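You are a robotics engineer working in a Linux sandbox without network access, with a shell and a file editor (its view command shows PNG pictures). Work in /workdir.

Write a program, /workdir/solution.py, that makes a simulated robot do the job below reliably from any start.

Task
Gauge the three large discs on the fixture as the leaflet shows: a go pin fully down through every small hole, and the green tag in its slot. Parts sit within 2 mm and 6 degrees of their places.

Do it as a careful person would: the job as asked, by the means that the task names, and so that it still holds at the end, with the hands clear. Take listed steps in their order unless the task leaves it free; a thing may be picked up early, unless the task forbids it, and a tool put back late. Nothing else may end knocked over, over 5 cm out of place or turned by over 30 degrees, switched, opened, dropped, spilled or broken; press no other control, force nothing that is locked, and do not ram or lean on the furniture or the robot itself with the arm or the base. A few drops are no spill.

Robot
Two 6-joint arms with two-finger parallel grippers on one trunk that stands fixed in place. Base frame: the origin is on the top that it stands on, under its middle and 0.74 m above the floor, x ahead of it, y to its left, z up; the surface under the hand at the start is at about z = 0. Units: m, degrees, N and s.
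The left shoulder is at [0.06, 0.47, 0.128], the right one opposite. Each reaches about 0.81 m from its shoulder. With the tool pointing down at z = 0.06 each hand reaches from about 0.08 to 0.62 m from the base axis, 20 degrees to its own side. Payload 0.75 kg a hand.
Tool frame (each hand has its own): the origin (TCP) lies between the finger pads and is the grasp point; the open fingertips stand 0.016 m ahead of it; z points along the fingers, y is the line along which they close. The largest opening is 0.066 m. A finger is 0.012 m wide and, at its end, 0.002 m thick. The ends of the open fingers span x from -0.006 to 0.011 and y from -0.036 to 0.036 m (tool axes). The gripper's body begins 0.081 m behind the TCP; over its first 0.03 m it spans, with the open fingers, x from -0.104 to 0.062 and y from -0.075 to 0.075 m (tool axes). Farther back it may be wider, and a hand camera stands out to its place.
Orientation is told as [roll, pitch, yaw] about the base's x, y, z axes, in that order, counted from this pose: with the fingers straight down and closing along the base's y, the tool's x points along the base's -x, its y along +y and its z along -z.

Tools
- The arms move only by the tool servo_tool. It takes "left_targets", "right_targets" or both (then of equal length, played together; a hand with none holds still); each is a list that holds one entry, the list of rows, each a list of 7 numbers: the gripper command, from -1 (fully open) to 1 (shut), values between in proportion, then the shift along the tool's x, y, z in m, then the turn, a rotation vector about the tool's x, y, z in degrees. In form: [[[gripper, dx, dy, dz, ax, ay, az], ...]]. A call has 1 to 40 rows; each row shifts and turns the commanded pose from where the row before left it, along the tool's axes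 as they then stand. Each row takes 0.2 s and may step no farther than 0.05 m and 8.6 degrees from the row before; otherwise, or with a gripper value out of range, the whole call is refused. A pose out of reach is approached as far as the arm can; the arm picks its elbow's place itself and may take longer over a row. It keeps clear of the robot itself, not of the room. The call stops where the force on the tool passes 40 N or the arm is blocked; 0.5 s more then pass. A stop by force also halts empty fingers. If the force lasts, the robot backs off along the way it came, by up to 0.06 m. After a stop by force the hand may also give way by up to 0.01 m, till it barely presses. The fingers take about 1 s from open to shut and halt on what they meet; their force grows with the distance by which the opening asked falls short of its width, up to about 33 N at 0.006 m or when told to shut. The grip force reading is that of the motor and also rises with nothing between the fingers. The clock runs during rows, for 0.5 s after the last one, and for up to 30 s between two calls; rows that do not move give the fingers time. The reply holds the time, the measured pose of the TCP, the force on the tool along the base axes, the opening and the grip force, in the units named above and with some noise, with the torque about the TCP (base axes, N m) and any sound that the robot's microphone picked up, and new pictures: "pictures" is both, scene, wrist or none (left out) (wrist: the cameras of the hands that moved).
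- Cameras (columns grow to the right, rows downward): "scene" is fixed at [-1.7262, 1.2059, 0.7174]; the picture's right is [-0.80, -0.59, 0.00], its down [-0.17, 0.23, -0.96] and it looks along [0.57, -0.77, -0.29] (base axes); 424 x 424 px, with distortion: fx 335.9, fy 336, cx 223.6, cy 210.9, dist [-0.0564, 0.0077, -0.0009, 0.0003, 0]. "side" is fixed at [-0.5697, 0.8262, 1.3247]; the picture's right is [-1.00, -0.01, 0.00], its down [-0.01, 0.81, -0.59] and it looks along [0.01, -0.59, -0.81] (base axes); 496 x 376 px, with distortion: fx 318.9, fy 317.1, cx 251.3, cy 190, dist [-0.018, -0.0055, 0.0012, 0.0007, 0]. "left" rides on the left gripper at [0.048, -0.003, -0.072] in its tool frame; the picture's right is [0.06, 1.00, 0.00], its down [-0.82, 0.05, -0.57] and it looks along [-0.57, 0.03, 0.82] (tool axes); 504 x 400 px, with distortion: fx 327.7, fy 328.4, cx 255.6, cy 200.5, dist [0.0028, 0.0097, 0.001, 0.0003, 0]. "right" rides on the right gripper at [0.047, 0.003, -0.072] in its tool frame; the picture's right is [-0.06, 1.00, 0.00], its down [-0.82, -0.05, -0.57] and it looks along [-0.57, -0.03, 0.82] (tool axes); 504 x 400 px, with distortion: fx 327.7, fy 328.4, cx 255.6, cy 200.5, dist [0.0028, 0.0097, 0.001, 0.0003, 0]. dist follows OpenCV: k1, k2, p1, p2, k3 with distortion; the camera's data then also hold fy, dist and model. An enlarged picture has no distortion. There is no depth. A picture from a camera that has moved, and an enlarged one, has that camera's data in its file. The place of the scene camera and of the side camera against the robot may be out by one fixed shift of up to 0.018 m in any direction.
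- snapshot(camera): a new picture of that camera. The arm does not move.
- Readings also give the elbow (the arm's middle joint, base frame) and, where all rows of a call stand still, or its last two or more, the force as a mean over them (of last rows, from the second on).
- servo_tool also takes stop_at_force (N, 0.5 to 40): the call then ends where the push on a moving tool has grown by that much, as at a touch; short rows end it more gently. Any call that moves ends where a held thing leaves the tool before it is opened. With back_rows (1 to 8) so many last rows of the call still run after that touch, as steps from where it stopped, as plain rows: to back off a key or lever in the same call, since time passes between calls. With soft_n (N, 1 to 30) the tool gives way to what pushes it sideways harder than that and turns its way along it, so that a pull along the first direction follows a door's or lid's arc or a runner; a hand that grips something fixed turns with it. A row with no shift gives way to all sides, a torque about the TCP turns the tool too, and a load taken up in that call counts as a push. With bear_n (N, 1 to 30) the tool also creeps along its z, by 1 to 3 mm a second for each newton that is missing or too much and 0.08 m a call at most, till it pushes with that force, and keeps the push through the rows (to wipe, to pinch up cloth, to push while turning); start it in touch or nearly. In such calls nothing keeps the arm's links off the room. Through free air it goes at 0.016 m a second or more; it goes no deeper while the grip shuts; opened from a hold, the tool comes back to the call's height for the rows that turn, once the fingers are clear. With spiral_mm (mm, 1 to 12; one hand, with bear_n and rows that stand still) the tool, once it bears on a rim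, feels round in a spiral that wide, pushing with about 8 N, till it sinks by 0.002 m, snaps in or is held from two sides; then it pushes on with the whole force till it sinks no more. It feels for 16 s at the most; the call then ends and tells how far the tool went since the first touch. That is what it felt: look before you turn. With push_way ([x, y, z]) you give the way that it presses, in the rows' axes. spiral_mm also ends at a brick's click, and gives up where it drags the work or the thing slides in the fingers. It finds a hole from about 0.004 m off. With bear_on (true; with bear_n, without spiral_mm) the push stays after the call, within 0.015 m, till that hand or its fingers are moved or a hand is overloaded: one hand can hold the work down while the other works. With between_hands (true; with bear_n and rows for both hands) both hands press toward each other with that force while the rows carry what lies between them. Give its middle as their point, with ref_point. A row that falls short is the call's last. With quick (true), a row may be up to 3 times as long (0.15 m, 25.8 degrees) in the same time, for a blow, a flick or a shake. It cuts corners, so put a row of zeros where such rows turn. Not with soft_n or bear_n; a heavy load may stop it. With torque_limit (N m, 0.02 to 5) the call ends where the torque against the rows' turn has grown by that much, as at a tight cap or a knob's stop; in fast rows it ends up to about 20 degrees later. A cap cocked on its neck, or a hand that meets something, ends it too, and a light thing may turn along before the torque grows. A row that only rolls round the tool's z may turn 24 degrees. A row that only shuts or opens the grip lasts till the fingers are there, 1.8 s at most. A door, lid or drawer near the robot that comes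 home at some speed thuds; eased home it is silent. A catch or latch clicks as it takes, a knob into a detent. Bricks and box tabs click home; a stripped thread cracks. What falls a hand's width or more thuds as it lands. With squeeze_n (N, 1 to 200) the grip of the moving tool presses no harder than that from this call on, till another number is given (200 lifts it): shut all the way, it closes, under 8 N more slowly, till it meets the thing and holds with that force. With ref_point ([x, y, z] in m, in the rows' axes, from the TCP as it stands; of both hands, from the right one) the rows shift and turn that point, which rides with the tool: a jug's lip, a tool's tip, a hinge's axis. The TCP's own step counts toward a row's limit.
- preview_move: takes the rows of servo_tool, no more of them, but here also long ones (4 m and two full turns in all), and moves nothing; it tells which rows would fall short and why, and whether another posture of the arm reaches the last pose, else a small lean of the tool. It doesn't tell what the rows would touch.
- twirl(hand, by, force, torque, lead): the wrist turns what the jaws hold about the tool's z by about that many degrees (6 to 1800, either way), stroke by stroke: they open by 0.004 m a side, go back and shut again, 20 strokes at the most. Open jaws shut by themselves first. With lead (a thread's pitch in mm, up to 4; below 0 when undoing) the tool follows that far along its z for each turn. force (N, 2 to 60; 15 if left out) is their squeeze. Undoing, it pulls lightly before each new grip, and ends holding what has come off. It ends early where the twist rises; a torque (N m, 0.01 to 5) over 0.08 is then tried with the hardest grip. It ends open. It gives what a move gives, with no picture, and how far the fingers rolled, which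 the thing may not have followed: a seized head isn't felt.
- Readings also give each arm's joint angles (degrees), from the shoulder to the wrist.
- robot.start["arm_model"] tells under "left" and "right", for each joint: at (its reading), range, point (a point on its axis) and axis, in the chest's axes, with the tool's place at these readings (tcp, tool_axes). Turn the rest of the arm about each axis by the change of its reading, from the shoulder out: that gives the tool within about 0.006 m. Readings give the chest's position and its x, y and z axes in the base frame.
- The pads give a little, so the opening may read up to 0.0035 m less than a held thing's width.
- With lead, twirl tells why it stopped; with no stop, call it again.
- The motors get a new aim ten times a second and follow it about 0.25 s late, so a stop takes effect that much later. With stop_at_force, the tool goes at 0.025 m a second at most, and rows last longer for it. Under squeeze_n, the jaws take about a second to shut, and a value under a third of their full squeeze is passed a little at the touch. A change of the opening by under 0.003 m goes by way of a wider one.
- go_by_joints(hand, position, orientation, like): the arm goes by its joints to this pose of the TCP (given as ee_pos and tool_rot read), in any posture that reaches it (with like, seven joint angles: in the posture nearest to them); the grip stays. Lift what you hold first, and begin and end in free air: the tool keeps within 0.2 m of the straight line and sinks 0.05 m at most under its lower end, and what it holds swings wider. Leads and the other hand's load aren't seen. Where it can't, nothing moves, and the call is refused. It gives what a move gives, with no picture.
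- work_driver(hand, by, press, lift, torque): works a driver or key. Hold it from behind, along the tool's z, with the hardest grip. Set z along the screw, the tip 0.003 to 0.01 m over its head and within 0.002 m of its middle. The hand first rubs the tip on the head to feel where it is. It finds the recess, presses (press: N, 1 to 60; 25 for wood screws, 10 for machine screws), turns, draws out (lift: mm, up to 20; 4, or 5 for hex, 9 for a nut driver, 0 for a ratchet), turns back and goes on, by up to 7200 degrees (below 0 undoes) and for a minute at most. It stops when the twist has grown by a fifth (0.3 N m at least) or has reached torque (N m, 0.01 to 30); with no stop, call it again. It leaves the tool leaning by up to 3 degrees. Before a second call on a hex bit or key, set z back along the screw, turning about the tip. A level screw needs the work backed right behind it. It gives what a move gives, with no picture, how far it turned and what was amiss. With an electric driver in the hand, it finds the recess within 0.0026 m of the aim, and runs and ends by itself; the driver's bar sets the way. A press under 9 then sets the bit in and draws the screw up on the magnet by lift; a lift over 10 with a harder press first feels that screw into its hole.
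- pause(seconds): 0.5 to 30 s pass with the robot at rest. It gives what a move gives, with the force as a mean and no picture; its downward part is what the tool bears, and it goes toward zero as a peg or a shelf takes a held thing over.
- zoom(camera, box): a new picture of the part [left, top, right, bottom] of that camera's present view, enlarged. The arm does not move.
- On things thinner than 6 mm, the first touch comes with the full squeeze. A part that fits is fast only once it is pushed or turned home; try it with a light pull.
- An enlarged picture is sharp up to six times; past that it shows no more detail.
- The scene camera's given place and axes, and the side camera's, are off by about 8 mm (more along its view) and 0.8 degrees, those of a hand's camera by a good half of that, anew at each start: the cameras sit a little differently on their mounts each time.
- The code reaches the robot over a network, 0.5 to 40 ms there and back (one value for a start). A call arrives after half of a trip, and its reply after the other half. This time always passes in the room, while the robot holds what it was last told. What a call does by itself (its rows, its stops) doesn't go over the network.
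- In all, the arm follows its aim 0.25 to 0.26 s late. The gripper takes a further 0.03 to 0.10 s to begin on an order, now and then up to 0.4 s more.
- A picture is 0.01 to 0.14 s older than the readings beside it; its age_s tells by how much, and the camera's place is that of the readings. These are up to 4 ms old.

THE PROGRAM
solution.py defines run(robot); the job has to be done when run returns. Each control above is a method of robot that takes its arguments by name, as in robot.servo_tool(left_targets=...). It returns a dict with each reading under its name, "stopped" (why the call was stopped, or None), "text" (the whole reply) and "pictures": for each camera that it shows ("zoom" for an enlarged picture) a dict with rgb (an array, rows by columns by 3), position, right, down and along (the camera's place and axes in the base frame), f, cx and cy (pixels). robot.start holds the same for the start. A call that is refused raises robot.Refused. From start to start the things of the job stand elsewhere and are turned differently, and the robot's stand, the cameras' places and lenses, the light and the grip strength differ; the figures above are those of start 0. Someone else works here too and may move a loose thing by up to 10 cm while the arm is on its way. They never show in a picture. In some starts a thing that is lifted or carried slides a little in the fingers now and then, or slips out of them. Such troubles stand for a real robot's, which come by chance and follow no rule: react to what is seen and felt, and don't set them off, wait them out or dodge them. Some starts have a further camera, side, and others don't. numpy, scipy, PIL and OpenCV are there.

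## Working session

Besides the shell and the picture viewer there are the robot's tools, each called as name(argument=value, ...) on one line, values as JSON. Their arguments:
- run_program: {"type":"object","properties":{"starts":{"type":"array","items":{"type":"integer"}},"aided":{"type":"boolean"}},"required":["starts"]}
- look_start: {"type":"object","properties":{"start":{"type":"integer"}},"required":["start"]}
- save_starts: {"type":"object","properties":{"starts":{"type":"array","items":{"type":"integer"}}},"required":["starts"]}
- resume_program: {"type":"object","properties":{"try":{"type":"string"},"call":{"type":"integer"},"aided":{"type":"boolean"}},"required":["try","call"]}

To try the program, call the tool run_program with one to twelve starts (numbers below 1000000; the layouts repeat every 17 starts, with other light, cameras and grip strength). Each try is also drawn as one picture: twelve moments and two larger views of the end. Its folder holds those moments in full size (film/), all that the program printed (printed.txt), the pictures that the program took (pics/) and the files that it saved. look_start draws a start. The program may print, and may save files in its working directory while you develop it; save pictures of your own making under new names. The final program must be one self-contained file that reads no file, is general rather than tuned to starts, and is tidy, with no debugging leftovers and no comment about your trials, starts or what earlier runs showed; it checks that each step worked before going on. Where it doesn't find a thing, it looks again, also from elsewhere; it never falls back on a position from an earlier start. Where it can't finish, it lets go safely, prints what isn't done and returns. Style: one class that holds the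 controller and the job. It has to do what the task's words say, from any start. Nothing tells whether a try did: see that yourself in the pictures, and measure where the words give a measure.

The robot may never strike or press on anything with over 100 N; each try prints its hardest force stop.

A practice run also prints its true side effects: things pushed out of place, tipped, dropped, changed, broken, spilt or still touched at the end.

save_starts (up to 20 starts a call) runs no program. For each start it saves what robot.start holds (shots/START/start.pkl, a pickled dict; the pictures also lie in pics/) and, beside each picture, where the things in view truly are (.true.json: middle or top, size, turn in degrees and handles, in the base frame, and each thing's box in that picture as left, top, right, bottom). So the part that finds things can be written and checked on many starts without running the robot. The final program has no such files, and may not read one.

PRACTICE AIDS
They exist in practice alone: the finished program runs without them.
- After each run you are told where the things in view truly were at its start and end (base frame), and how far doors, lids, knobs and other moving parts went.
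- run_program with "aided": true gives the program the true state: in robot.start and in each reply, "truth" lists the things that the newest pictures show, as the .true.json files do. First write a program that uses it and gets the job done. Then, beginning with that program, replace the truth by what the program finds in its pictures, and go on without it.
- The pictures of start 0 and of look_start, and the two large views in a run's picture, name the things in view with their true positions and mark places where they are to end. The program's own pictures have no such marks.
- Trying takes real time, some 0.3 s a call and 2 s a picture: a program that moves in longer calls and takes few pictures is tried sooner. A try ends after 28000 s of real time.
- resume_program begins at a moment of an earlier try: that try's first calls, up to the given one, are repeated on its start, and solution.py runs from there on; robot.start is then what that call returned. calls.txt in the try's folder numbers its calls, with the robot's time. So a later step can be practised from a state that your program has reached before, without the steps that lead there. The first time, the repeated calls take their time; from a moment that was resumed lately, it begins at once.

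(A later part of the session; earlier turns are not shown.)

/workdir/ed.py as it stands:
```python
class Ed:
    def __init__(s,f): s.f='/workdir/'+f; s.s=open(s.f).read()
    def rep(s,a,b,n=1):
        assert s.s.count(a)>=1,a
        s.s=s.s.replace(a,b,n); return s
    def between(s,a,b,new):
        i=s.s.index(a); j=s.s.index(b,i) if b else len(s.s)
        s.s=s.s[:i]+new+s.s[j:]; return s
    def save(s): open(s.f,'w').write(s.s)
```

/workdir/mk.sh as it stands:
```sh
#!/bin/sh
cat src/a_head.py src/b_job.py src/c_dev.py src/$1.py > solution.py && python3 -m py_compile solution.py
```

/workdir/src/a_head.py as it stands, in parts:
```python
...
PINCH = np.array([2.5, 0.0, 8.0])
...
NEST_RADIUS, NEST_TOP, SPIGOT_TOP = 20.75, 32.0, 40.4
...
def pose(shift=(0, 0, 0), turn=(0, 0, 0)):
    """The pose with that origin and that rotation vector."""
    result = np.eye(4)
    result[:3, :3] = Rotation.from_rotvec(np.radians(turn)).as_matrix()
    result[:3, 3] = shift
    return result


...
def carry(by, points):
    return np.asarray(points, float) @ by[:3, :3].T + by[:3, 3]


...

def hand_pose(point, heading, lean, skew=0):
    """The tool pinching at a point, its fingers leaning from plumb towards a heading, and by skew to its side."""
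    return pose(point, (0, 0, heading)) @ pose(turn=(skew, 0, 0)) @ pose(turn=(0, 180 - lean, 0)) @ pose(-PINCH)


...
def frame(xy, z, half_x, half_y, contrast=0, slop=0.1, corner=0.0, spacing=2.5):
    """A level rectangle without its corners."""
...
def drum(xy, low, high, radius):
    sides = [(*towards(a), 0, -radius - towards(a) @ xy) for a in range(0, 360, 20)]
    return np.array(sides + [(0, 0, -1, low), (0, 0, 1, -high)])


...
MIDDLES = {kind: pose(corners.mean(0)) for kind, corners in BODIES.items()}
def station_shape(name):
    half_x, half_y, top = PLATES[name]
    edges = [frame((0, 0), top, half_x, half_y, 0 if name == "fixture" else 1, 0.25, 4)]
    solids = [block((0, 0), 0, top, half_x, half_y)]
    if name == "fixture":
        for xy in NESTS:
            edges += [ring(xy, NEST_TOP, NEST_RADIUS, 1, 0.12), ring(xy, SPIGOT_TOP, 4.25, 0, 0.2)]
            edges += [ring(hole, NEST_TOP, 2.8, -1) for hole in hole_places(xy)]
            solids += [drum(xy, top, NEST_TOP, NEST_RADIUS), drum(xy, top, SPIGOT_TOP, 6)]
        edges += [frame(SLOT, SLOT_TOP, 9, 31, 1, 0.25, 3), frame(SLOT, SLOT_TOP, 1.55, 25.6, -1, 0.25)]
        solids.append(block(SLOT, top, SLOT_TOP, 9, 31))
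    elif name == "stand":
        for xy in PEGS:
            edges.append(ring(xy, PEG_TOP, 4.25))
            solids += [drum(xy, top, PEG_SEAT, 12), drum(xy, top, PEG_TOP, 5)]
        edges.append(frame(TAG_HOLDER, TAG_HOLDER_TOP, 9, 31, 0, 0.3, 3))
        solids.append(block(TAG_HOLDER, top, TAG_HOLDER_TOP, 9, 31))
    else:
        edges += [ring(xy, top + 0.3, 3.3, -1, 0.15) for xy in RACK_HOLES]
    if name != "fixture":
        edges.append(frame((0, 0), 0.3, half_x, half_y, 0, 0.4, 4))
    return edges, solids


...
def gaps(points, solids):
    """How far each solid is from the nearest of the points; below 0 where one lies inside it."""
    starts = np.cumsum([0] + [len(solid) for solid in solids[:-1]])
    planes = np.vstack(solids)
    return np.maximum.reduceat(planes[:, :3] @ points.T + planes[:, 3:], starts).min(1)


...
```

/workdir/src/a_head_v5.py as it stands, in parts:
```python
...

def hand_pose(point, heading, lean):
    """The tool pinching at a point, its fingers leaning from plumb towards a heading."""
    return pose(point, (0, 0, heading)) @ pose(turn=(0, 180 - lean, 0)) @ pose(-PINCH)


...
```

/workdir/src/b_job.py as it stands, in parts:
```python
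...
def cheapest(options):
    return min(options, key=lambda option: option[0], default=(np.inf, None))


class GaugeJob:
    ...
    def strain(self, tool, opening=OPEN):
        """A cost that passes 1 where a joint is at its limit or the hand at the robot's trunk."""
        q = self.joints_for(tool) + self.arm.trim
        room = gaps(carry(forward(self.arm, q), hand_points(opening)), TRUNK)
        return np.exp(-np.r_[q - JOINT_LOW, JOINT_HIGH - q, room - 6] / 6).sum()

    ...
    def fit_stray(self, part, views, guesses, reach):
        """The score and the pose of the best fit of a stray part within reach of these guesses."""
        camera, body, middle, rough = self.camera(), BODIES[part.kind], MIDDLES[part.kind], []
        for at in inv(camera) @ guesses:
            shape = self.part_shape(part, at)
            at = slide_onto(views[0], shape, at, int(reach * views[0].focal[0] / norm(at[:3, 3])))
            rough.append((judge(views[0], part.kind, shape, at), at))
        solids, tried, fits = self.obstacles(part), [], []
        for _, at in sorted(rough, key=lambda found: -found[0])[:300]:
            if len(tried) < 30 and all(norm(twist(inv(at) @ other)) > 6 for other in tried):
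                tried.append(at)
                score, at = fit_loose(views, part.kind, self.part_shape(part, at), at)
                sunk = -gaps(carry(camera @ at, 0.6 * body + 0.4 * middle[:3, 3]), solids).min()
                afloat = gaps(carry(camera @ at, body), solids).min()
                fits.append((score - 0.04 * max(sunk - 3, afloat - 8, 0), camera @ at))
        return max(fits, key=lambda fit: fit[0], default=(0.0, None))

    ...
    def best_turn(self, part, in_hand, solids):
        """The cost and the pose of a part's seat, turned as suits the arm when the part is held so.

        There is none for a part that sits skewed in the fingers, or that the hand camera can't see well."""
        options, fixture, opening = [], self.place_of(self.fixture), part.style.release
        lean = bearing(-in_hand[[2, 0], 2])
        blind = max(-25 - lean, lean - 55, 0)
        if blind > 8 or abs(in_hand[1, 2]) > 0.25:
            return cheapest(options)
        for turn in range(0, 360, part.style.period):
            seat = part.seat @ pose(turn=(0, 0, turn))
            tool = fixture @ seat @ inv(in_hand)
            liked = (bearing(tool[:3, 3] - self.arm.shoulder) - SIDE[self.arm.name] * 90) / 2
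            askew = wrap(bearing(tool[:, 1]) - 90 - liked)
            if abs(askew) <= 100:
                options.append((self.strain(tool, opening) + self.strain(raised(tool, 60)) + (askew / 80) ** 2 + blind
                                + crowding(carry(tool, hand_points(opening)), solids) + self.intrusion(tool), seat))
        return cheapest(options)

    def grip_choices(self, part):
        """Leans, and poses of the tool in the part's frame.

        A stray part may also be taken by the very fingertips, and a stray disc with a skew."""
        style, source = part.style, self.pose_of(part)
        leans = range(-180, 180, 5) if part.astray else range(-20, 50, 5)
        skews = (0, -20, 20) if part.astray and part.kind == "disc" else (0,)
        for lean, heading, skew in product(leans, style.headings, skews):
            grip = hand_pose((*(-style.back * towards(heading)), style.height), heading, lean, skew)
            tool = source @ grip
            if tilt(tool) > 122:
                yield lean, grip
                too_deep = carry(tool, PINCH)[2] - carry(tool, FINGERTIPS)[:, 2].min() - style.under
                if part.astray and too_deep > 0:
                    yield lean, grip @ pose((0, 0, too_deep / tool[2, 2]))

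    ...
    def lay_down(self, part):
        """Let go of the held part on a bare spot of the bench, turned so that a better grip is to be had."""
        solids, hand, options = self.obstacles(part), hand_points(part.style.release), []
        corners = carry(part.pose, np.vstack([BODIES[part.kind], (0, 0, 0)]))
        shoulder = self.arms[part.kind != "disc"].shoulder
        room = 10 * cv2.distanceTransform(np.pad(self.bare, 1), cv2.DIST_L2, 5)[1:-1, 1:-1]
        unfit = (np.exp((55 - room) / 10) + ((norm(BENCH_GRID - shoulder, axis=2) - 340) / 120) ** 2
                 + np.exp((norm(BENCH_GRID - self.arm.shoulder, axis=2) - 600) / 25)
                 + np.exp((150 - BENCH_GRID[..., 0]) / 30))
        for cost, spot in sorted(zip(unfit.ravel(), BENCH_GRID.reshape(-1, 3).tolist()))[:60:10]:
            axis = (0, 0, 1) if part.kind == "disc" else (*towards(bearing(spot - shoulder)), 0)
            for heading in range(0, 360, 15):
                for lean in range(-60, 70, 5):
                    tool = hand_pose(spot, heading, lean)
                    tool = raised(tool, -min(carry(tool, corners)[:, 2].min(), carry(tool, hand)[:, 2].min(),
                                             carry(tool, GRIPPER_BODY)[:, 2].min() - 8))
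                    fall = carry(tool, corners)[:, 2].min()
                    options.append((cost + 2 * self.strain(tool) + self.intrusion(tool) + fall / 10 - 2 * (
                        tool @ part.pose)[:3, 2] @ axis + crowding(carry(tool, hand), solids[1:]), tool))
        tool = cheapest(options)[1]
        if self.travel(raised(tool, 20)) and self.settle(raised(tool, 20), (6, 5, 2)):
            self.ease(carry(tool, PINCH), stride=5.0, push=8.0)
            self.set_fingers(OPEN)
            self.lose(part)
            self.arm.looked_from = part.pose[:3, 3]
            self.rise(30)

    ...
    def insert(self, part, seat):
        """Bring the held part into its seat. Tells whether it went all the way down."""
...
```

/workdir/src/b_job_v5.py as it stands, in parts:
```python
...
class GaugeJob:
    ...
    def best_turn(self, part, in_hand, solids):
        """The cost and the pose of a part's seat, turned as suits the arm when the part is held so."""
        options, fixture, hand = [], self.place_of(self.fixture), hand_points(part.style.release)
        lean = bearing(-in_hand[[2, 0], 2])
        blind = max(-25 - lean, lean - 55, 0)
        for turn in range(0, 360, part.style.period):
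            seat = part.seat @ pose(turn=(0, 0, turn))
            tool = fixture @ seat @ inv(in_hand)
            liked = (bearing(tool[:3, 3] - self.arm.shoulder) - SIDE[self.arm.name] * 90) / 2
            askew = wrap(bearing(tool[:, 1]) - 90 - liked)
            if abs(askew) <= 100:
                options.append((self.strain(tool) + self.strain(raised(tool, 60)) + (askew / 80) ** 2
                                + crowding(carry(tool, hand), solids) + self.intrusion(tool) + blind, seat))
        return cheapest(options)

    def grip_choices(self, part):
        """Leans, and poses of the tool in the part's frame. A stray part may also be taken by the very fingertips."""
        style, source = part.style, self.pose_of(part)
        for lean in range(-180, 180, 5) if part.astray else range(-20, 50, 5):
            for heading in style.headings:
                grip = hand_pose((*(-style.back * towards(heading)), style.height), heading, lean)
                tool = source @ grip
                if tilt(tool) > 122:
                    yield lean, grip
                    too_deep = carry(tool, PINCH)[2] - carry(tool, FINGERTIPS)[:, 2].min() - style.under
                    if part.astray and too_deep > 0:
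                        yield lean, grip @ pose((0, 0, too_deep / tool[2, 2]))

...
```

View /workdir/my/a.png

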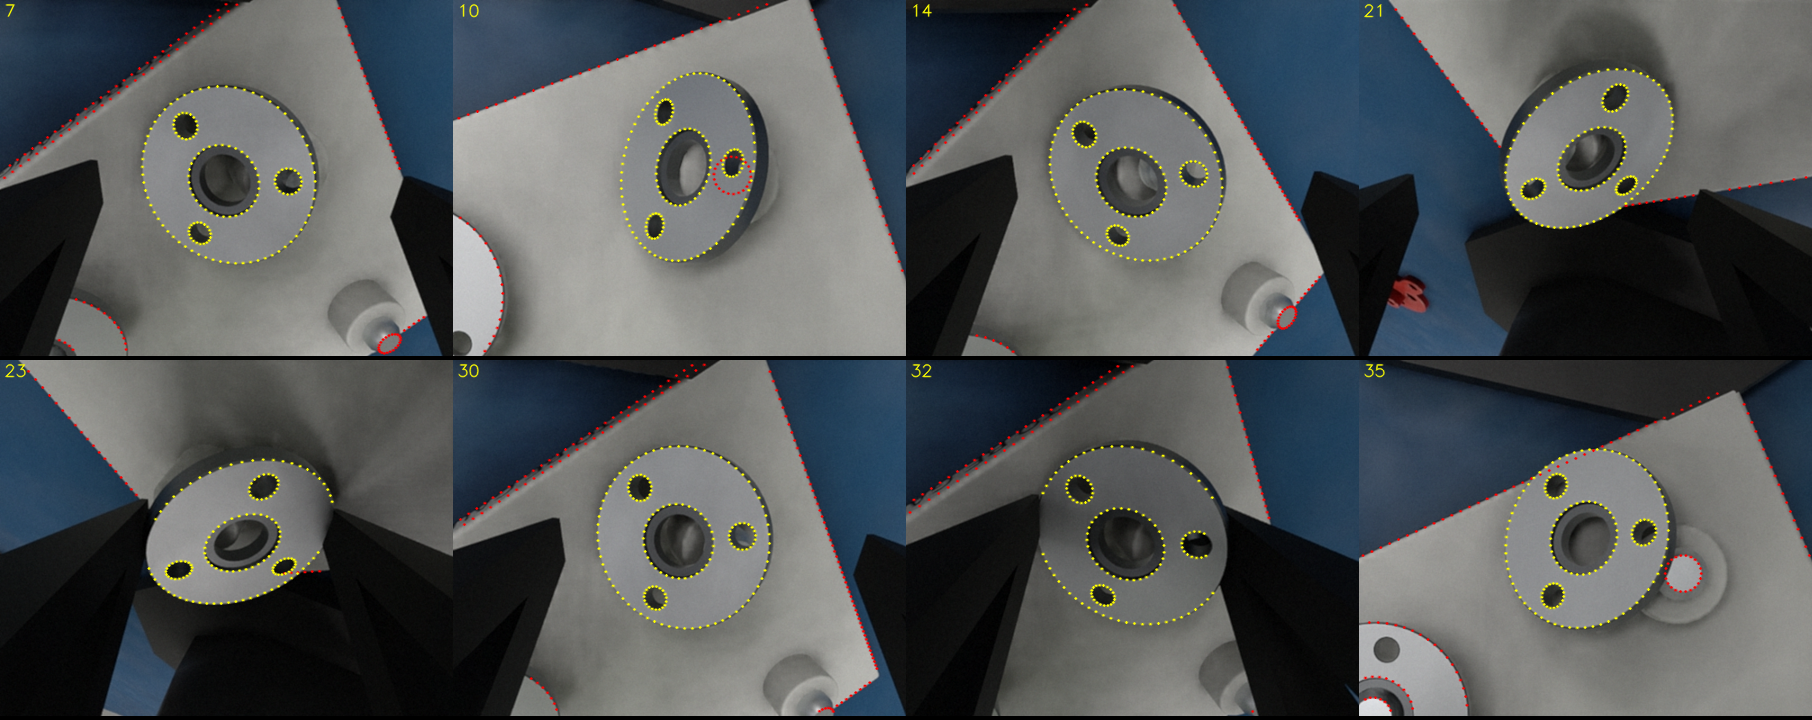

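```bash
cd /workdir && cat > /tmp/p4.py <<'EOF'
import sys; sys.path.insert(0,'/workdir')
from ed import Ed
e=Ed('src/b_job.py')
e.rep('''held so.

        There is none for a part that sits skewed in the fingers, or that the hand camera can't see well."""''','''held so."""''')
e.rep('''        if blind > 8 or abs(in_hand[1, 2]) > 0.25:
            return cheapest(options)
''','')
e.rep('if abs(askew) <= 100:','if abs(askew) <= 100 and blind < 8:')
e.rep('''        """Leans, and poses of the tool in the part's frame.

        A stray part may also be taken by the very fingertips, and a stray disc with a skew."""''','''        """Leans, and poses of the tool in the part's frame. A stray part may also be taken by the very fingertips."""''')
e.rep('''        leans = range(-180, 180, 5) if part.astray else range(-20, 50, 5)
        skews = (0, -20, 20) if part.astray and part.kind == "disc" else (0,)
        for lean, heading, skew in product(leans, style.headings, skews):''','''        for lean, heading in product(range(-180, 180, 5) if part.astray else range(-20, 50, 5), style.headings):''')
e.rep('heading, lean, skew)','heading, lean)')
e.rep('''sunk = -gaps(carry(camera @ at, 0.6 * body + 0.4 * middle[:3, 3]), solids).min()''','''sunk = -gaps(carry(camera @ at, np.vstack([middle, 0.6 * body + 0.4 * middle])), solids).min()''')
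e.rep('''BODIES[part.kind], MIDDLES[part.kind], []
        for at in inv''','''BODIES[part.kind], MIDDLES[part.kind][:3, 3], []
        for at in inv''')
e.rep('room - 6]','room - 8]')
e.save()
a=Ed('src/a_head.py')
a.rep('''def hand_pose(point, heading, lean, skew=0):
    """The tool pinching at a point, its fingers leaning from plumb towards a heading, and by skew to its side."""
    return pose(point, (0, 0, heading)) @ pose(turn=(skew, 0, 0)) @ pose(turn=(0, 180 - lean, 0)) @ pose(-PINCH)''','''def hand_pose(point, heading, lean):
    """The tool pinching at a point, its fingers leaning from plumb towards a heading."""
    return pose(point, (0, 0, heading)) @ pose(turn=(0, 180 - lean, 0)) @ pose(-PINCH)''')
a.rep('drum(xy, top, NEST_TOP, NEST_RADIUS)','drum(xy, 0, NEST_TOP, NEST_RADIUS)').save()
EOF
python3 /tmp/p4.py; ./mk.sh e8
```

```text
(no output)
```

run_program(starts=[110,111,112,113,114,115,116,117,118,119,123,125], aided=true)

```text
start 110: the program ran to its end; ended at 356 s after 216 calls; force stops 0; side effects: none; picture: runs/024_start110/film.png
truly, at the start (base frame, m): gauged tag middle [0.37, 0.332, 0.041], turned -73.0 degrees; large flange disc middle [0.275, 0.386, 0.027], turned -21.0 degrees; large flange disc middle [0.298, 0.309, 0.027], turned 42.0 degrees; large flange disc middle [0.347, 0.407, 0.027], turned -65.0 degrees; go pin middle [0.289, -0.262, 0.03], turned -119.0 degrees; gauge fixture middle [0.308, 0.04, 0.02], turned -90.0 degrees; pin rack middle [0.24, -0.276, 0.009], turned -119.0 degrees; leaflet middle [0.607, -0.006, 0.133], turned -97.0 degrees; disc stand middle [0.321, 0.357, 0.016], turned -73.0 degrees
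truly, at the end (base frame, m): gauged tag middle [0.37, 0.332, 0.041], turned -73.0 degrees; large flange disc middle [0.308, 0.07, 0.035], turned 0.0 degrees; go pin middle [0.226, -0.227, 0.03], turned -119.0 degrees; go pin middle [0.209, -0.259, 0.03], turned -119.0 degrees; go pin middle [0.191, -0.29, 0.03], turned -119.0 degrees; large flange disc middle [0.308, -0.01, 0.035], turned 0.0 degrees; go pin middle [0.258, -0.245, 0.03], turned -119.0 degrees; go pin middle [0.24, -0.276, 0.03], turned -119.0 degrees; go pin middle [0.223, -0.308, 0.03], turned -119.0 degrees; large flange disc middle [0.308, 0.15, 0.035], turned -121.0 degrees; go pin middle [0.289, -0.262, 0.03], turned -119.0 degrees; go pin middle [0.272, -0.294, 0.03], turned -119.0 degrees; go pin middle [0.254, -0.325, 0.03], turned -119.0 degrees; pin rack middle [0.24, -0.276, 0.009], turned -119.0 degrees; disc stand middle [0.321, 0.357, 0.016], turned -73.0 degrees; gearbox cover middle [0.283, 0.685, 0.008], turned -86.0 degrees
Done: three discs, nine pins and the tag are seated.
tries [6, 6, 6]
calls 216 pictures 63 time 356.4

start 111: the program ran to its end; ended at 522 s after 165 calls; force stops 0; side effects: none; picture: runs/024_start111/film.png
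truly, at the start (base frame, m): gauged tag middle [0.307, 0.261, 0.041], turned -104.0 degrees; large flange disc middle [0.253, 0.355, 0.027], turned -52.0 degrees; go pin middle [0.196, -0.304, 0.03], turned -68.0 degrees; go pin middle [0.209, -0.337, 0.03], turned -68.0 degrees; go pin middle [0.223, -0.37, 0.03], turned -68.0 degrees; large flange disc middle [0.233, 0.277, 0.027], turned 11.0 degrees; go pin middle [0.229, -0.29, 0.03], turned -68.0 degrees; go pin middle [0.243, -0.323, 0.03], turned -68.0 degrees; go pin middle [0.256, -0.357, 0.03], turned -68.0 degrees; large flange disc middle [0.325, 0.337, 0.027], turned -96.0 degrees; go pin middle [0.262, -0.277, 0.03], turned -68.0 degrees; go pin middle [0.276, -0.31, 0.03], turned -68.0 degrees; go pin middle [0.289, -0.343, 0.03], turned -68.0 degrees; leaflet middle [0.489, 0.099, 0.133], turned -93.0 degrees; gauge fixture middle [0.258, -0.01, 0.02], turned -90.0 degrees; pin rack middle [0.243, -0.323, 0.009], turned -68.0 degrees
truly, at the end (base frame, m): gauged tag middle [0.308, 0.26, 0.041], turned -104.0 degrees; large flange disc middle [0.251, 0.258, 0.027], turned -82.0 degrees; go pin middle [0.196, -0.304, 0.03], turned -68.0 degrees; go pin middle [0.209, -0.337, 0.03], turned -68.0 degrees; go pin middle [0.223, -0.37, 0.03], turned -68.0 degrees; large flange disc middle [0.233, 0.277, 0.027], turned 11.0 degrees; go pin middle [0.229, -0.29, 0.03], turned -68.0 degrees; go pin middle [0.243, -0.323, 0.03], turned -68.0 degrees; go pin middle [0.256, -0.357, 0.03], turned -68.0 degrees; large flange disc middle [0.258, 0.1, 0.035], turned -120.0 degrees; go pin middle [0.262, -0.277, 0.03], turned -68.0 degrees; go pin middle [0.276, -0.31, 0.03], turned -68.0 degrees; go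 pin middle [0.289, -0.343, 0.03], turned -68.0 degrees; pin rack middle [0.243, -0.323, 0.009], turned -68.0 degrees; disc stand middle [0.277, 0.307, 0.016], turned -104.0 degrees; gearbox cover middle [0.233, 0.635, 0.008], turned -86.0 degrees
Stopped: disc 2 was lost and not found again. Not done: disc 2, disc 3.
tries [6, 4, 0]
calls 165 pictures 66 time 521.9

start 112: the program ran to its end; ended at 447 s after 250 calls; force stops 0; side effects: none; picture: runs/024_start112/film.png
truly, at the start (base frame, m): gauged tag middle [0.251, 0.298, 0.041], turned -75.0 degrees; large flange disc middle [0.159, 0.355, 0.027], turned -23.0 degrees; large flange disc middle [0.179, 0.277, 0.027], turned 40.0 degrees; large flange disc middle [0.232, 0.374, 0.027], turned -67.0 degrees; leaflet middle [0.447, -0.054, 0.133], turned -80.0 degrees; gauge fixture middle [0.158, 0.04, 0.02], turned -90.0 degrees; disc stand middle [0.203, 0.325, 0.016], turned -75.0 degrees; pin rack middle [0.091, -0.257, 0.009], turned -106.0 degrees
truly, at the end (base frame, m): gauged tag middle [0.243, 0.296, 0.041], turned -76.0 degrees; large flange disc middle [0.158, 0.07, 0.035], turned 0.0 degrees; large flange disc middle [0.158, -0.01, 0.035], turned 0.0 degrees; large flange disc middle [0.158, 0.15, 0.035], turned 0.0 degrees; go pin middle [0.126, -0.267, 0.03], turned -106.0 degrees; disc stand middle [0.196, 0.324, 0.016], turned -76.0 degrees; pin rack middle [0.091, -0.257, 0.009], turned -106.0 degrees; gearbox cover middle [0.133, 0.685, 0.008], turned -86.0 degrees; thumb nut middle [0.228, 0.72, 0.008], turned -90.0 degrees; gauge fixture middle [0.158, 0.04, 0.02], turned -90.0 degrees; leaflet middle [0.447, -0.054, 0.133], turned -80.0 degrees
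Done: three discs, nine pins and the tag are seated.
tries [10, 7, 6]
calls 250 pictures 79 time 446.6

start 113: the program ran to its end; ended at 494 s after 109 calls; force stops 0; side effects: none; picture: runs/024_start113/film.png
truly, at the start (base frame, m): gauged tag middle [0.217, 0.283, 0.041], turned -92.0 degrees; leaflet middle [0.404, 0.073, 0.133], turned -91.0 degrees; gauge fixture middle [0.158, -0.01, 0.02], turned -90.0 degrees; disc stand middle [0.178, 0.322, 0.016], turned -92.0 degrees; pin rack middle [0.062, -0.271, 0.009], turned -91.0 degrees
truly, at the end (base frame, m): gauged tag middle [0.217, 0.283, 0.041], turned -92.0 degrees; go pin middle [0.027, -0.234, 0.03], turned -91.0 degrees; go pin middle [0.026, -0.27, 0.03], turned -91.0 degrees; go pin middle [0.026, -0.306, 0.03], turned -91.0 degrees; go pin middle [0.063, -0.235, 0.03], turned -91.0 degrees; go pin middle [0.062, -0.271, 0.03], turned -91.0 degrees; go pin middle [0.062, -0.307, 0.03], turned -91.0 degrees; go pin middle [0.099, -0.236, 0.03], turned -91.0 degrees; go pin middle [0.098, -0.272, 0.03], turned -91.0 degrees; go pin middle [0.098, -0.307, 0.03], turned -91.0 degrees; disc stand middle [0.178, 0.322, 0.016], turned -92.0 degrees; pin rack middle [0.062, -0.271, 0.009], turned -91.0 degrees; leaflet middle [0.404, 0.073, 0.133], turned -91.0 degrees; ring gear middle [0.228, 0.78, 0.009], turned -98.0 degrees; ring gear middle [0.128, 0.78, 0.009], turned -84.0 degrees; gauge fixture middle [0.158, -0.01, 0.02], turned -90.0 degrees
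Stopped: disc 1 was lost and not found again. Not done: disc 1, disc 2, disc 3.
tries [4, 0, 0]
calls 109 pictures 51 time 494.4

start 114: the program ran to its end; ended at 347 s after 209 calls; force stops 0; side effects: none; picture: runs/024_start114/film.png
truly, at the start (base frame, m): gauged tag middle [0.074, 0.2, 0.041], turned -123.0 degrees; large flange disc middle [0.053, 0.306, 0.027], turned -71.0 degrees; large flange disc middle [0.01, 0.239, 0.027], turned -8.0 degrees; large flange disc middle [0.116, 0.266, 0.027], turned -115.0 degrees; thumb nut middle [0.228, 0.555, 0.008], turned -90.0 degrees; thumb nut middle [0.228, 0.62, 0.008], turned -90.0 degrees; gearbox cover middle [0.133, 0.585, 0.008], turned -86.0 degrees; pin rack middle [0.128, -0.314, 0.009], turned -82.0 degrees; ring gear middle [0.228, 0.73, 0.009], turned -98.0 degrees; ring gear middle [0.128, 0.73, 0.009], turned -84.0 degrees; leaflet middle [0.414, 0.053, 0.133], turned -99.0 degrees
truly, at the end (base frame, m): large flange disc middle [0.158, -0.03, 0.035], turned -120.0 degrees; go pin middle [0.092, -0.319, 0.03], turned -82.0 degrees; go pin middle [0.097, -0.355, 0.03], turned -82.0 degrees; large flange disc middle [0.158, -0.11, 0.035], turned 0.0 degrees; go pin middle [0.122, -0.278, 0.03], turned -82.0 degrees; go pin middle [0.128, -0.314, 0.03], turned -82.0 degrees; go pin middle [0.133, -0.349, 0.03], turned -82.0 degrees; large flange disc middle [0.158, 0.05, 0.035], turned -121.0 degrees; go pin middle [0.158, -0.273, 0.03], turned -82.0 degrees; go pin middle [0.163, -0.309, 0.03], turned -82.0 degrees; go pin middle [0.168, -0.344, 0.03], turned -82.0 degrees; pin rack middle [0.128, -0.314, 0.009], turned -82.0 degrees; thumb nut middle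 [0.228, 0.555, 0.008], turned -90.0 degrees; gearbox cover middle [0.133, 0.585, 0.008], turned -86.0 degrees; thumb nut middle [0.228, 0.62, 0.008], turned -90.0 degrees; disc stand middle [0.061, 0.254, 0.016], turned -123.0 degrees
Done: three discs, nine pins and the tag are seated.
tries [6, 6, 6]
calls 209 pictures 63 time 346.9

start 115: the program ran to its end; ended at 667 s after 238 calls; force stops 0; side effects: none; picture: runs/024_start115/film.png
truly, at the start (base frame, m): large flange disc middle [0.147, 0.287, 0.027], turned -32.0 degrees; go pin middle [0.246, -0.394, 0.03], turned -94.0 degrees; go pin middle [0.282, -0.397, 0.03], turned -94.0 degrees; large flange disc middle [0.222, 0.295, 0.027], turned -76.0 degrees; go pin middle [0.318, -0.399, 0.03], turned -94.0 degrees; thumb nut middle [0.328, 0.555, 0.008], turned -90.0 degrees; pin rack middle [0.285, -0.361, 0.009], turned -94.0 degrees; thumb nut middle [0.328, 0.62, 0.008], turned -90.0 degrees; gearbox cover middle [0.233, 0.585, 0.008], turned -86.0 degrees; ring gear middle [0.328, 0.73, 0.009], turned -98.0 degrees; disc stand middle [0.187, 0.251, 0.016], turned -84.0 degrees; ring gear middle [0.228, 0.73, 0.009], turned -84.0 degrees
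truly, at the end (base frame, m): large flange disc middle [0.148, 0.287, 0.027], turned -32.0 degrees; go pin middle [0.251, -0.322, 0.03], turned -94.0 degrees; go pin middle [0.249, -0.358, 0.03], turned -94.0 degrees; go pin middle [0.246, -0.394, 0.03], turned -94.0 degrees; go pin middle [0.287, -0.325, 0.03], turned -94.0 degrees; go pin middle [0.285, -0.361, 0.03], turned -94.0 degrees; go pin middle [0.282, -0.397, 0.03], turned -94.0 degrees; large flange disc middle [0.33, 0.322, 0.003], turned 164.0 degrees; go pin middle [0.323, -0.328, 0.03], turned -94.0 degrees; go pin middle [0.32, -0.364, 0.03], turned -94.0 degrees; go pin middle [0.318, -0.399, 0.03], turned -94.0 degrees; pin rack middle [0.285, -0.361, 0.009], turned -94.0 degrees; disc stand middle [0.187, 0.251, 0.016], turned -84.0 degrees; gearbox cover middle [0.233, 0.585, 0.008], turned -86.0 degrees; thumb nut middle [0.328, 0.555, 0.008], turned -90.0 degrees; thumb nut middle [0.328, 0.62, 0.008], turned -90.0 degrees
Stopped: disc 1 could not be seated. Not done: disc 1, disc 2, disc 3.
tries [30, 0, 0]
calls 238 pictures 97 time 667.4

start 116: the program ran to its end; ended at 95 s after 53 calls; force stops 0; side effects: none; picture: runs/024_start116/film.png
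truly, at the start (base frame, m): gauged tag middle [0.256, 0.317, 0.041], turned -99.0 degrees; large flange disc middle [0.193, 0.405, 0.027], turned -47.0 degrees; go pin middle [0.225, -0.248, 0.03], turned -95.0 degrees; go pin middle [0.222, -0.284, 0.03], turned -95.0 degrees; large flange disc middle [0.181, 0.326, 0.027], turned 16.0 degrees; go pin middle [0.257, -0.287, 0.03], turned -95.0 degrees; large flange disc middle [0.268, 0.394, 0.027], turned -91.0 degrees; go pin middle [0.3, -0.219, 0.03], turned -95.0 degrees; go pin middle [0.297, -0.255, 0.03], turned -95.0 degrees; go pin middle [0.293, -0.29, 0.03], turned -95.0 degrees; leaflet middle [0.437, 0.062, 0.133], turned -88.0 degrees; pin rack middle [0.261, -0.251, 0.009], turned -95.0 degrees; gauge fixture middle [0.158, 0.04, 0.02], turned -90.0 degrees; disc stand middle [0.222, 0.36, 0.016], turned -99.0 degrees
truly, at the end (base frame, m): gauged tag middle [0.256, 0.317, 0.041], turned -99.0 degrees; large flange disc middle [0.193, 0.405, 0.027], turned -47.0 degrees; go pin middle [0.228, -0.212, 0.03], turned -95.0 degrees; go pin middle [0.225, -0.248, 0.03], turned -95.0 degrees; go pin middle [0.222, -0.284, 0.03], turned -95.0 degrees; large flange disc middle [0.181, 0.326, 0.027], turned 16.0 degrees; go pin middle [0.257, -0.287, 0.03], turned -95.0 degrees; large flange disc middle [0.267, 0.394, 0.027], turned -91.0 degrees; go pin middle [0.297, -0.255, 0.03], turned -95.0 degrees; go pin middle [0.293, -0.29, 0.03], turned -95.0 degrees; disc stand middle [0.222, 0.36, 0.016], turned -99.0 degrees; pin rack middle [0.261, -0.251, 0.009], turned -95.0 degrees; gearbox cover middle [0.133, 0.685, 0.008], turned -86.0 degrees; leaflet middle [0.437, 0.062, 0.133], turned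 -88.0 degrees; gauge fixture middle [0.158, 0.04, 0.02], turned -90.0 degrees
Stopped: row 1 steps farther than a row can; nothing moved. Not done: disc 1, disc 2, disc 3.
tries [3, 0, 0]
calls 51 pictures 10 time 94.7

start 117: the program ran to its end; ended at 643 s after 176 calls; force stops 0; side effects: none; picture: runs/024_start117/film.png
truly, at the start (base frame, m): gauged tag middle [0.232, 0.272, 0.041], turned -86.0 degrees; large flange disc middle [0.151, 0.345, 0.027], turned -34.0 degrees; large flange disc middle [0.157, 0.265, 0.027], turned 29.0 degrees; large flange disc middle [0.226, 0.35, 0.027], turned -78.0 degrees; leaflet middle [0.461, -0.048, 0.133], turned -80.0 degrees; gauge fixture middle [0.258, -0.01, 0.02], turned -90.0 degrees; pin rack middle [0.152, -0.237, 0.009], turned -92.0 degrees; disc stand middle [0.189, 0.307, 0.016], turned -86.0 degrees
truly, at the end (base frame, m): gauged tag middle [0.23, 0.272, 0.041], turned -86.0 degrees; large flange disc middle [0.151, 0.344, 0.027], turned -34.0 degrees; go pin middle [0.115, -0.272, 0.03], turned -92.0 degrees; large flange disc middle [0.156, 0.264, 0.027], turned 29.0 degrees; go pin middle [0.152, -0.237, 0.03], turned -92.0 degrees; go pin middle [0.151, -0.273, 0.03], turned -92.0 degrees; large flange disc middle [0.363, 0.326, 0.022], turned -15.0 degrees; go pin middle [0.189, -0.202, 0.03], turned -92.0 degrees; go pin middle [0.188, -0.238, 0.03], turned -92.0 degrees; go pin middle [0.187, -0.274, 0.03], turned -92.0 degrees; disc stand middle [0.189, 0.307, 0.016], turned -86.0 degrees; pin rack middle [0.152, -0.237, 0.009], turned -92.0 degrees; thumb nut middle [0.328, 0.605, 0.008], turned -90.0 degrees; gearbox cover middle [0.233, 0.635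, 0.008], turned -86.0 degrees; thumb nut middle [0.328, 0.67, 0.008], turned -90.0 degrees; ring gear middle [0.228, 0.78, 0.009], turned -84.0 degrees
Stopped: disc 1 was lost and not found again. Not done: disc 1, disc 2, disc 3.
tries [15, 0, 0]
calls 176 pictures 74 time 643.0

start 118: the program ran to its end; ended at 736 s after 230 calls; force stops 0; side effects: none; picture: runs/024_start118/film.png
truly, at the start (base frame, m): gauged tag middle [0.111, 0.266, 0.041], turned -67.0 degrees; large flange disc middle [0.012, 0.309, 0.027], turned -15.0 degrees; large flange disc middle [0.043, 0.235, 0.027], turned 48.0 degrees; large flange disc middle [0.081, 0.338, 0.027], turned -59.0 degrees; leaflet middle [0.396, -0.018, 0.133], turned -99.0 degrees; gauge fixture middle [0.108, -0.01, 0.02], turned -90.0 degrees; pin rack middle [0.089, -0.273, 0.009], turned -116.0 degrees; disc stand middle [0.059, 0.285, 0.016], turned -67.0 degrees
truly, at the end (base frame, m): gauged tag middle [0.112, 0.266, 0.041], turned -67.0 degrees; large flange disc middle [0.012, 0.309, 0.027], turned -15.0 degrees; large flange disc middle [0.055, 0.233, 0.032], turned 77.0 degrees; large flange disc middle [0.068, 0.269, 0.013], turned -91.0 degrees; go pin middle [0.137, -0.257, 0.03], turned -116.0 degrees; pin rack middle [0.089, -0.273, 0.009], turned -116.0 degrees; thumb nut middle [0.178, 0.605, 0.008], turned -90.0 degrees; disc stand middle [0.059, 0.285, 0.016], turned -67.0 degrees; thumb nut middle [0.178, 0.67, 0.008], turned -90.0 degrees; gearbox cover middle [0.083, 0.635, 0.008], turned -86.0 degrees; ring gear middle [0.178, 0.78, 0.009], turned -98.0 degrees; leaflet middle [0.396, -0.018, 0.133], turned -99.0 degrees; ring gear middle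 [0.078, 0.78, 0.009], turned -84.0 degrees; gauge fixture middle [0.108, -0.01, 0.02], turned -90.0 degrees
Stopped: disc 1 could not be seated. Not done: disc 1, disc 2, disc 3.
tries [30, 0, 0]
calls 230 pictures 94 time 736.3

start 119: the program ran to its end; ended at 662 s after 245 calls; force stops 1, the hardest at 60 N; side effects: none; picture: runs/024_start119/film.png
truly, at the start (base frame, m): gauged tag middle [0.199, 0.208, 0.041], turned -102.0 degrees; large flange disc middle [0.142, 0.3, 0.027], turned -50.0 degrees; large flange disc middle [0.125, 0.221, 0.027], turned 13.0 degrees; large flange disc middle [0.215, 0.284, 0.027], turned -94.0 degrees; go pin middle [0.277, -0.339, 0.03], turned -124.0 degrees; gauge fixture middle [0.208, -0.06, 0.02], turned -90.0 degrees; leaflet middle [0.463, -0.185, 0.133], turned -92.0 degrees; pin rack middle [0.227, -0.349, 0.009], turned -124.0 degrees; disc stand middle [0.168, 0.253, 0.016], turned -102.0 degrees
truly, at the end (base frame, m): gauged tag middle [0.199, 0.207, 0.041], turned -102.0 degrees; large flange disc middle [0.142, 0.299, 0.027], turned -50.0 degrees; go pin middle [0.218, -0.299, 0.03], turned -124.0 degrees; go pin middle [0.197, -0.328, 0.03], turned -124.0 degrees; go pin middle [0.177, -0.358, 0.03], turned -124.0 degrees; large flange disc middle [0.125, 0.221, 0.027], turned 13.0 degrees; go pin middle [0.247, -0.319, 0.03], turned -124.0 degrees; go pin middle [0.227, -0.349, 0.03], turned -124.0 degrees; go pin middle [0.207, -0.378, 0.03], turned -124.0 degrees; large flange disc middle [0.236, 0.238, 0.013], turned -41.0 degrees; go pin middle [0.277, -0.339, 0.03], turned -124.0 degrees; go pin middle [0.257, -0.369, 0.03], turned -124.0 degrees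; go pin middle [0.236, -0.399, 0.03], turned -124.0 degrees; pin rack middle [0.227, -0.349, 0.009], turned -124.0 degrees; thumb nut middle [0.278, 0.555, 0.008], turned -90.0 degrees; disc stand middle [0.168, 0.252, 0.016], turned -102.0 degrees
Stopped: disc 1 could not be seated. Not done: disc 1, disc 2, disc 3.
tries [30, 0, 0]
calls 245 pictures 100 time 662.2

start 123: the program ran to its end; ended at 339 s after 205 calls; force stops 0; side effects: none; picture: runs/024_start123/film.png
truly, at the start (base frame, m): gauged tag middle [0.251, 0.26, 0.041], turned -94.0 degrees; large flange disc middle [0.181, 0.344, 0.027], turned -42.0 degrees; large flange disc middle [0.176, 0.264, 0.027], turned 21.0 degrees; large flange disc middle [0.256, 0.338, 0.027], turned -86.0 degrees; leaflet middle [0.495, 0.11, 0.133], turned -97.0 degrees; gauge fixture middle [0.308, 0.04, 0.02], turned -90.0 degrees; pin rack middle [0.183, -0.244, 0.009], turned -125.0 degrees; disc stand middle [0.213, 0.301, 0.016], turned -94.0 degrees
truly, at the end (base frame, m): gauged tag middle [0.25, 0.261, 0.041], turned -94.0 degrees; large flange disc middle [0.308, 0.07, 0.035], turned -121.0 degrees; go pin middle [0.174, -0.194, 0.03], turned -125.0 degrees; go pin middle [0.154, -0.223, 0.03], turned -125.0 degrees; go pin middle [0.133, -0.253, 0.03], turned -125.0 degrees; large flange disc middle [0.308, -0.01, 0.035], turned 0.0 degrees; go pin middle [0.204, -0.214, 0.03], turned -125.0 degrees; go pin middle [0.183, -0.244, 0.03], turned -125.0 degrees; go pin middle [0.163, -0.273, 0.03], turned -125.0 degrees; large flange disc middle [0.308, 0.15, 0.035], turned -120.0 degrees; go pin middle [0.233, -0.235, 0.03], turned -125.0 degrees; go pin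 middle [0.213, -0.264, 0.03], turned -125.0 degrees; go pin middle [0.192, -0.294, 0.03], turned -125.0 degrees; disc stand middle [0.211, 0.302, 0.016], turned -94.0 degrees; pin rack middle [0.183, -0.244, 0.009], turned -125.0 degrees; gearbox cover middle [0.283, 0.685, 0.008], turned -86.0 degrees
Done: three discs, nine pins and the tag are seated.
tries [6, 6, 6]
calls 205 pictures 65 time 339.1

start 125: the program ran to its end; ended at 648 s after 188 calls; force stops 0; side effects: none; picture: runs/024_start125/film.png
truly, at the start (base frame, m): gauged tag middle [0.106, 0.255, 0.041], turned -72.0 degrees; large flange disc middle [0.011, 0.306, 0.027], turned -20.0 degrees; large flange disc middle [0.035, 0.23, 0.027], turned 43.0 degrees; large flange disc middle [0.083, 0.329, 0.027], turned -64.0 degrees; leaflet middle [0.347, 0.072, 0.133], turned -92.0 degrees; gauge fixture middle [0.158, -0.01, 0.02], turned -90.0 degrees; pin rack middle [0.12, -0.28, 0.009], turned -101.0 degrees; disc stand middle [0.057, 0.279, 0.016], turned -72.0 degrees
truly, at the end (base frame, m): gauged tag middle [0.102, 0.252, 0.041], turned -72.0 degrees; large flange disc middle [0.057, 0.226, 0.025], turned -16.0 degrees; go pin middle [0.091, -0.238, 0.03], turned -101.0 degrees; go pin middle [0.084, -0.273, 0.03], turned -101.0 degrees; go pin middle [0.077, -0.308, 0.03], turned -101.0 degrees; large flange disc middle [0.042, 0.227, 0.028], turned 56.0 degrees; go pin middle [0.127, -0.245, 0.03], turned -101.0 degrees; go pin middle [0.12, -0.28, 0.03], turned -101.0 degrees; go pin middle [0.112, -0.315, 0.03], turned -101.0 degrees; large flange disc middle [0.158, 0.1, 0.035], turned -120.0 degrees; go pin middle [0.162, -0.252, 0.03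], turned -101.0 degrees; go pin middle [0.155, -0.287, 0.03], turned -101.0 degrees; go pin middle [0.148, -0.323, 0.03], turned -101.0 degrees; pin rack middle [0.12, -0.28, 0.009], turned -101.0 degrees; thumb nut middle [0.228, 0.605, 0.008], turned -90.0 degrees; disc stand middle [0.054, 0.277, 0.016], turned -72.0 degrees
Stopped: disc 2 was lost and not found again. Not done: disc 2, disc 3.
tries [7, 4, 0]
calls 188 pictures 76 time 648.5
```

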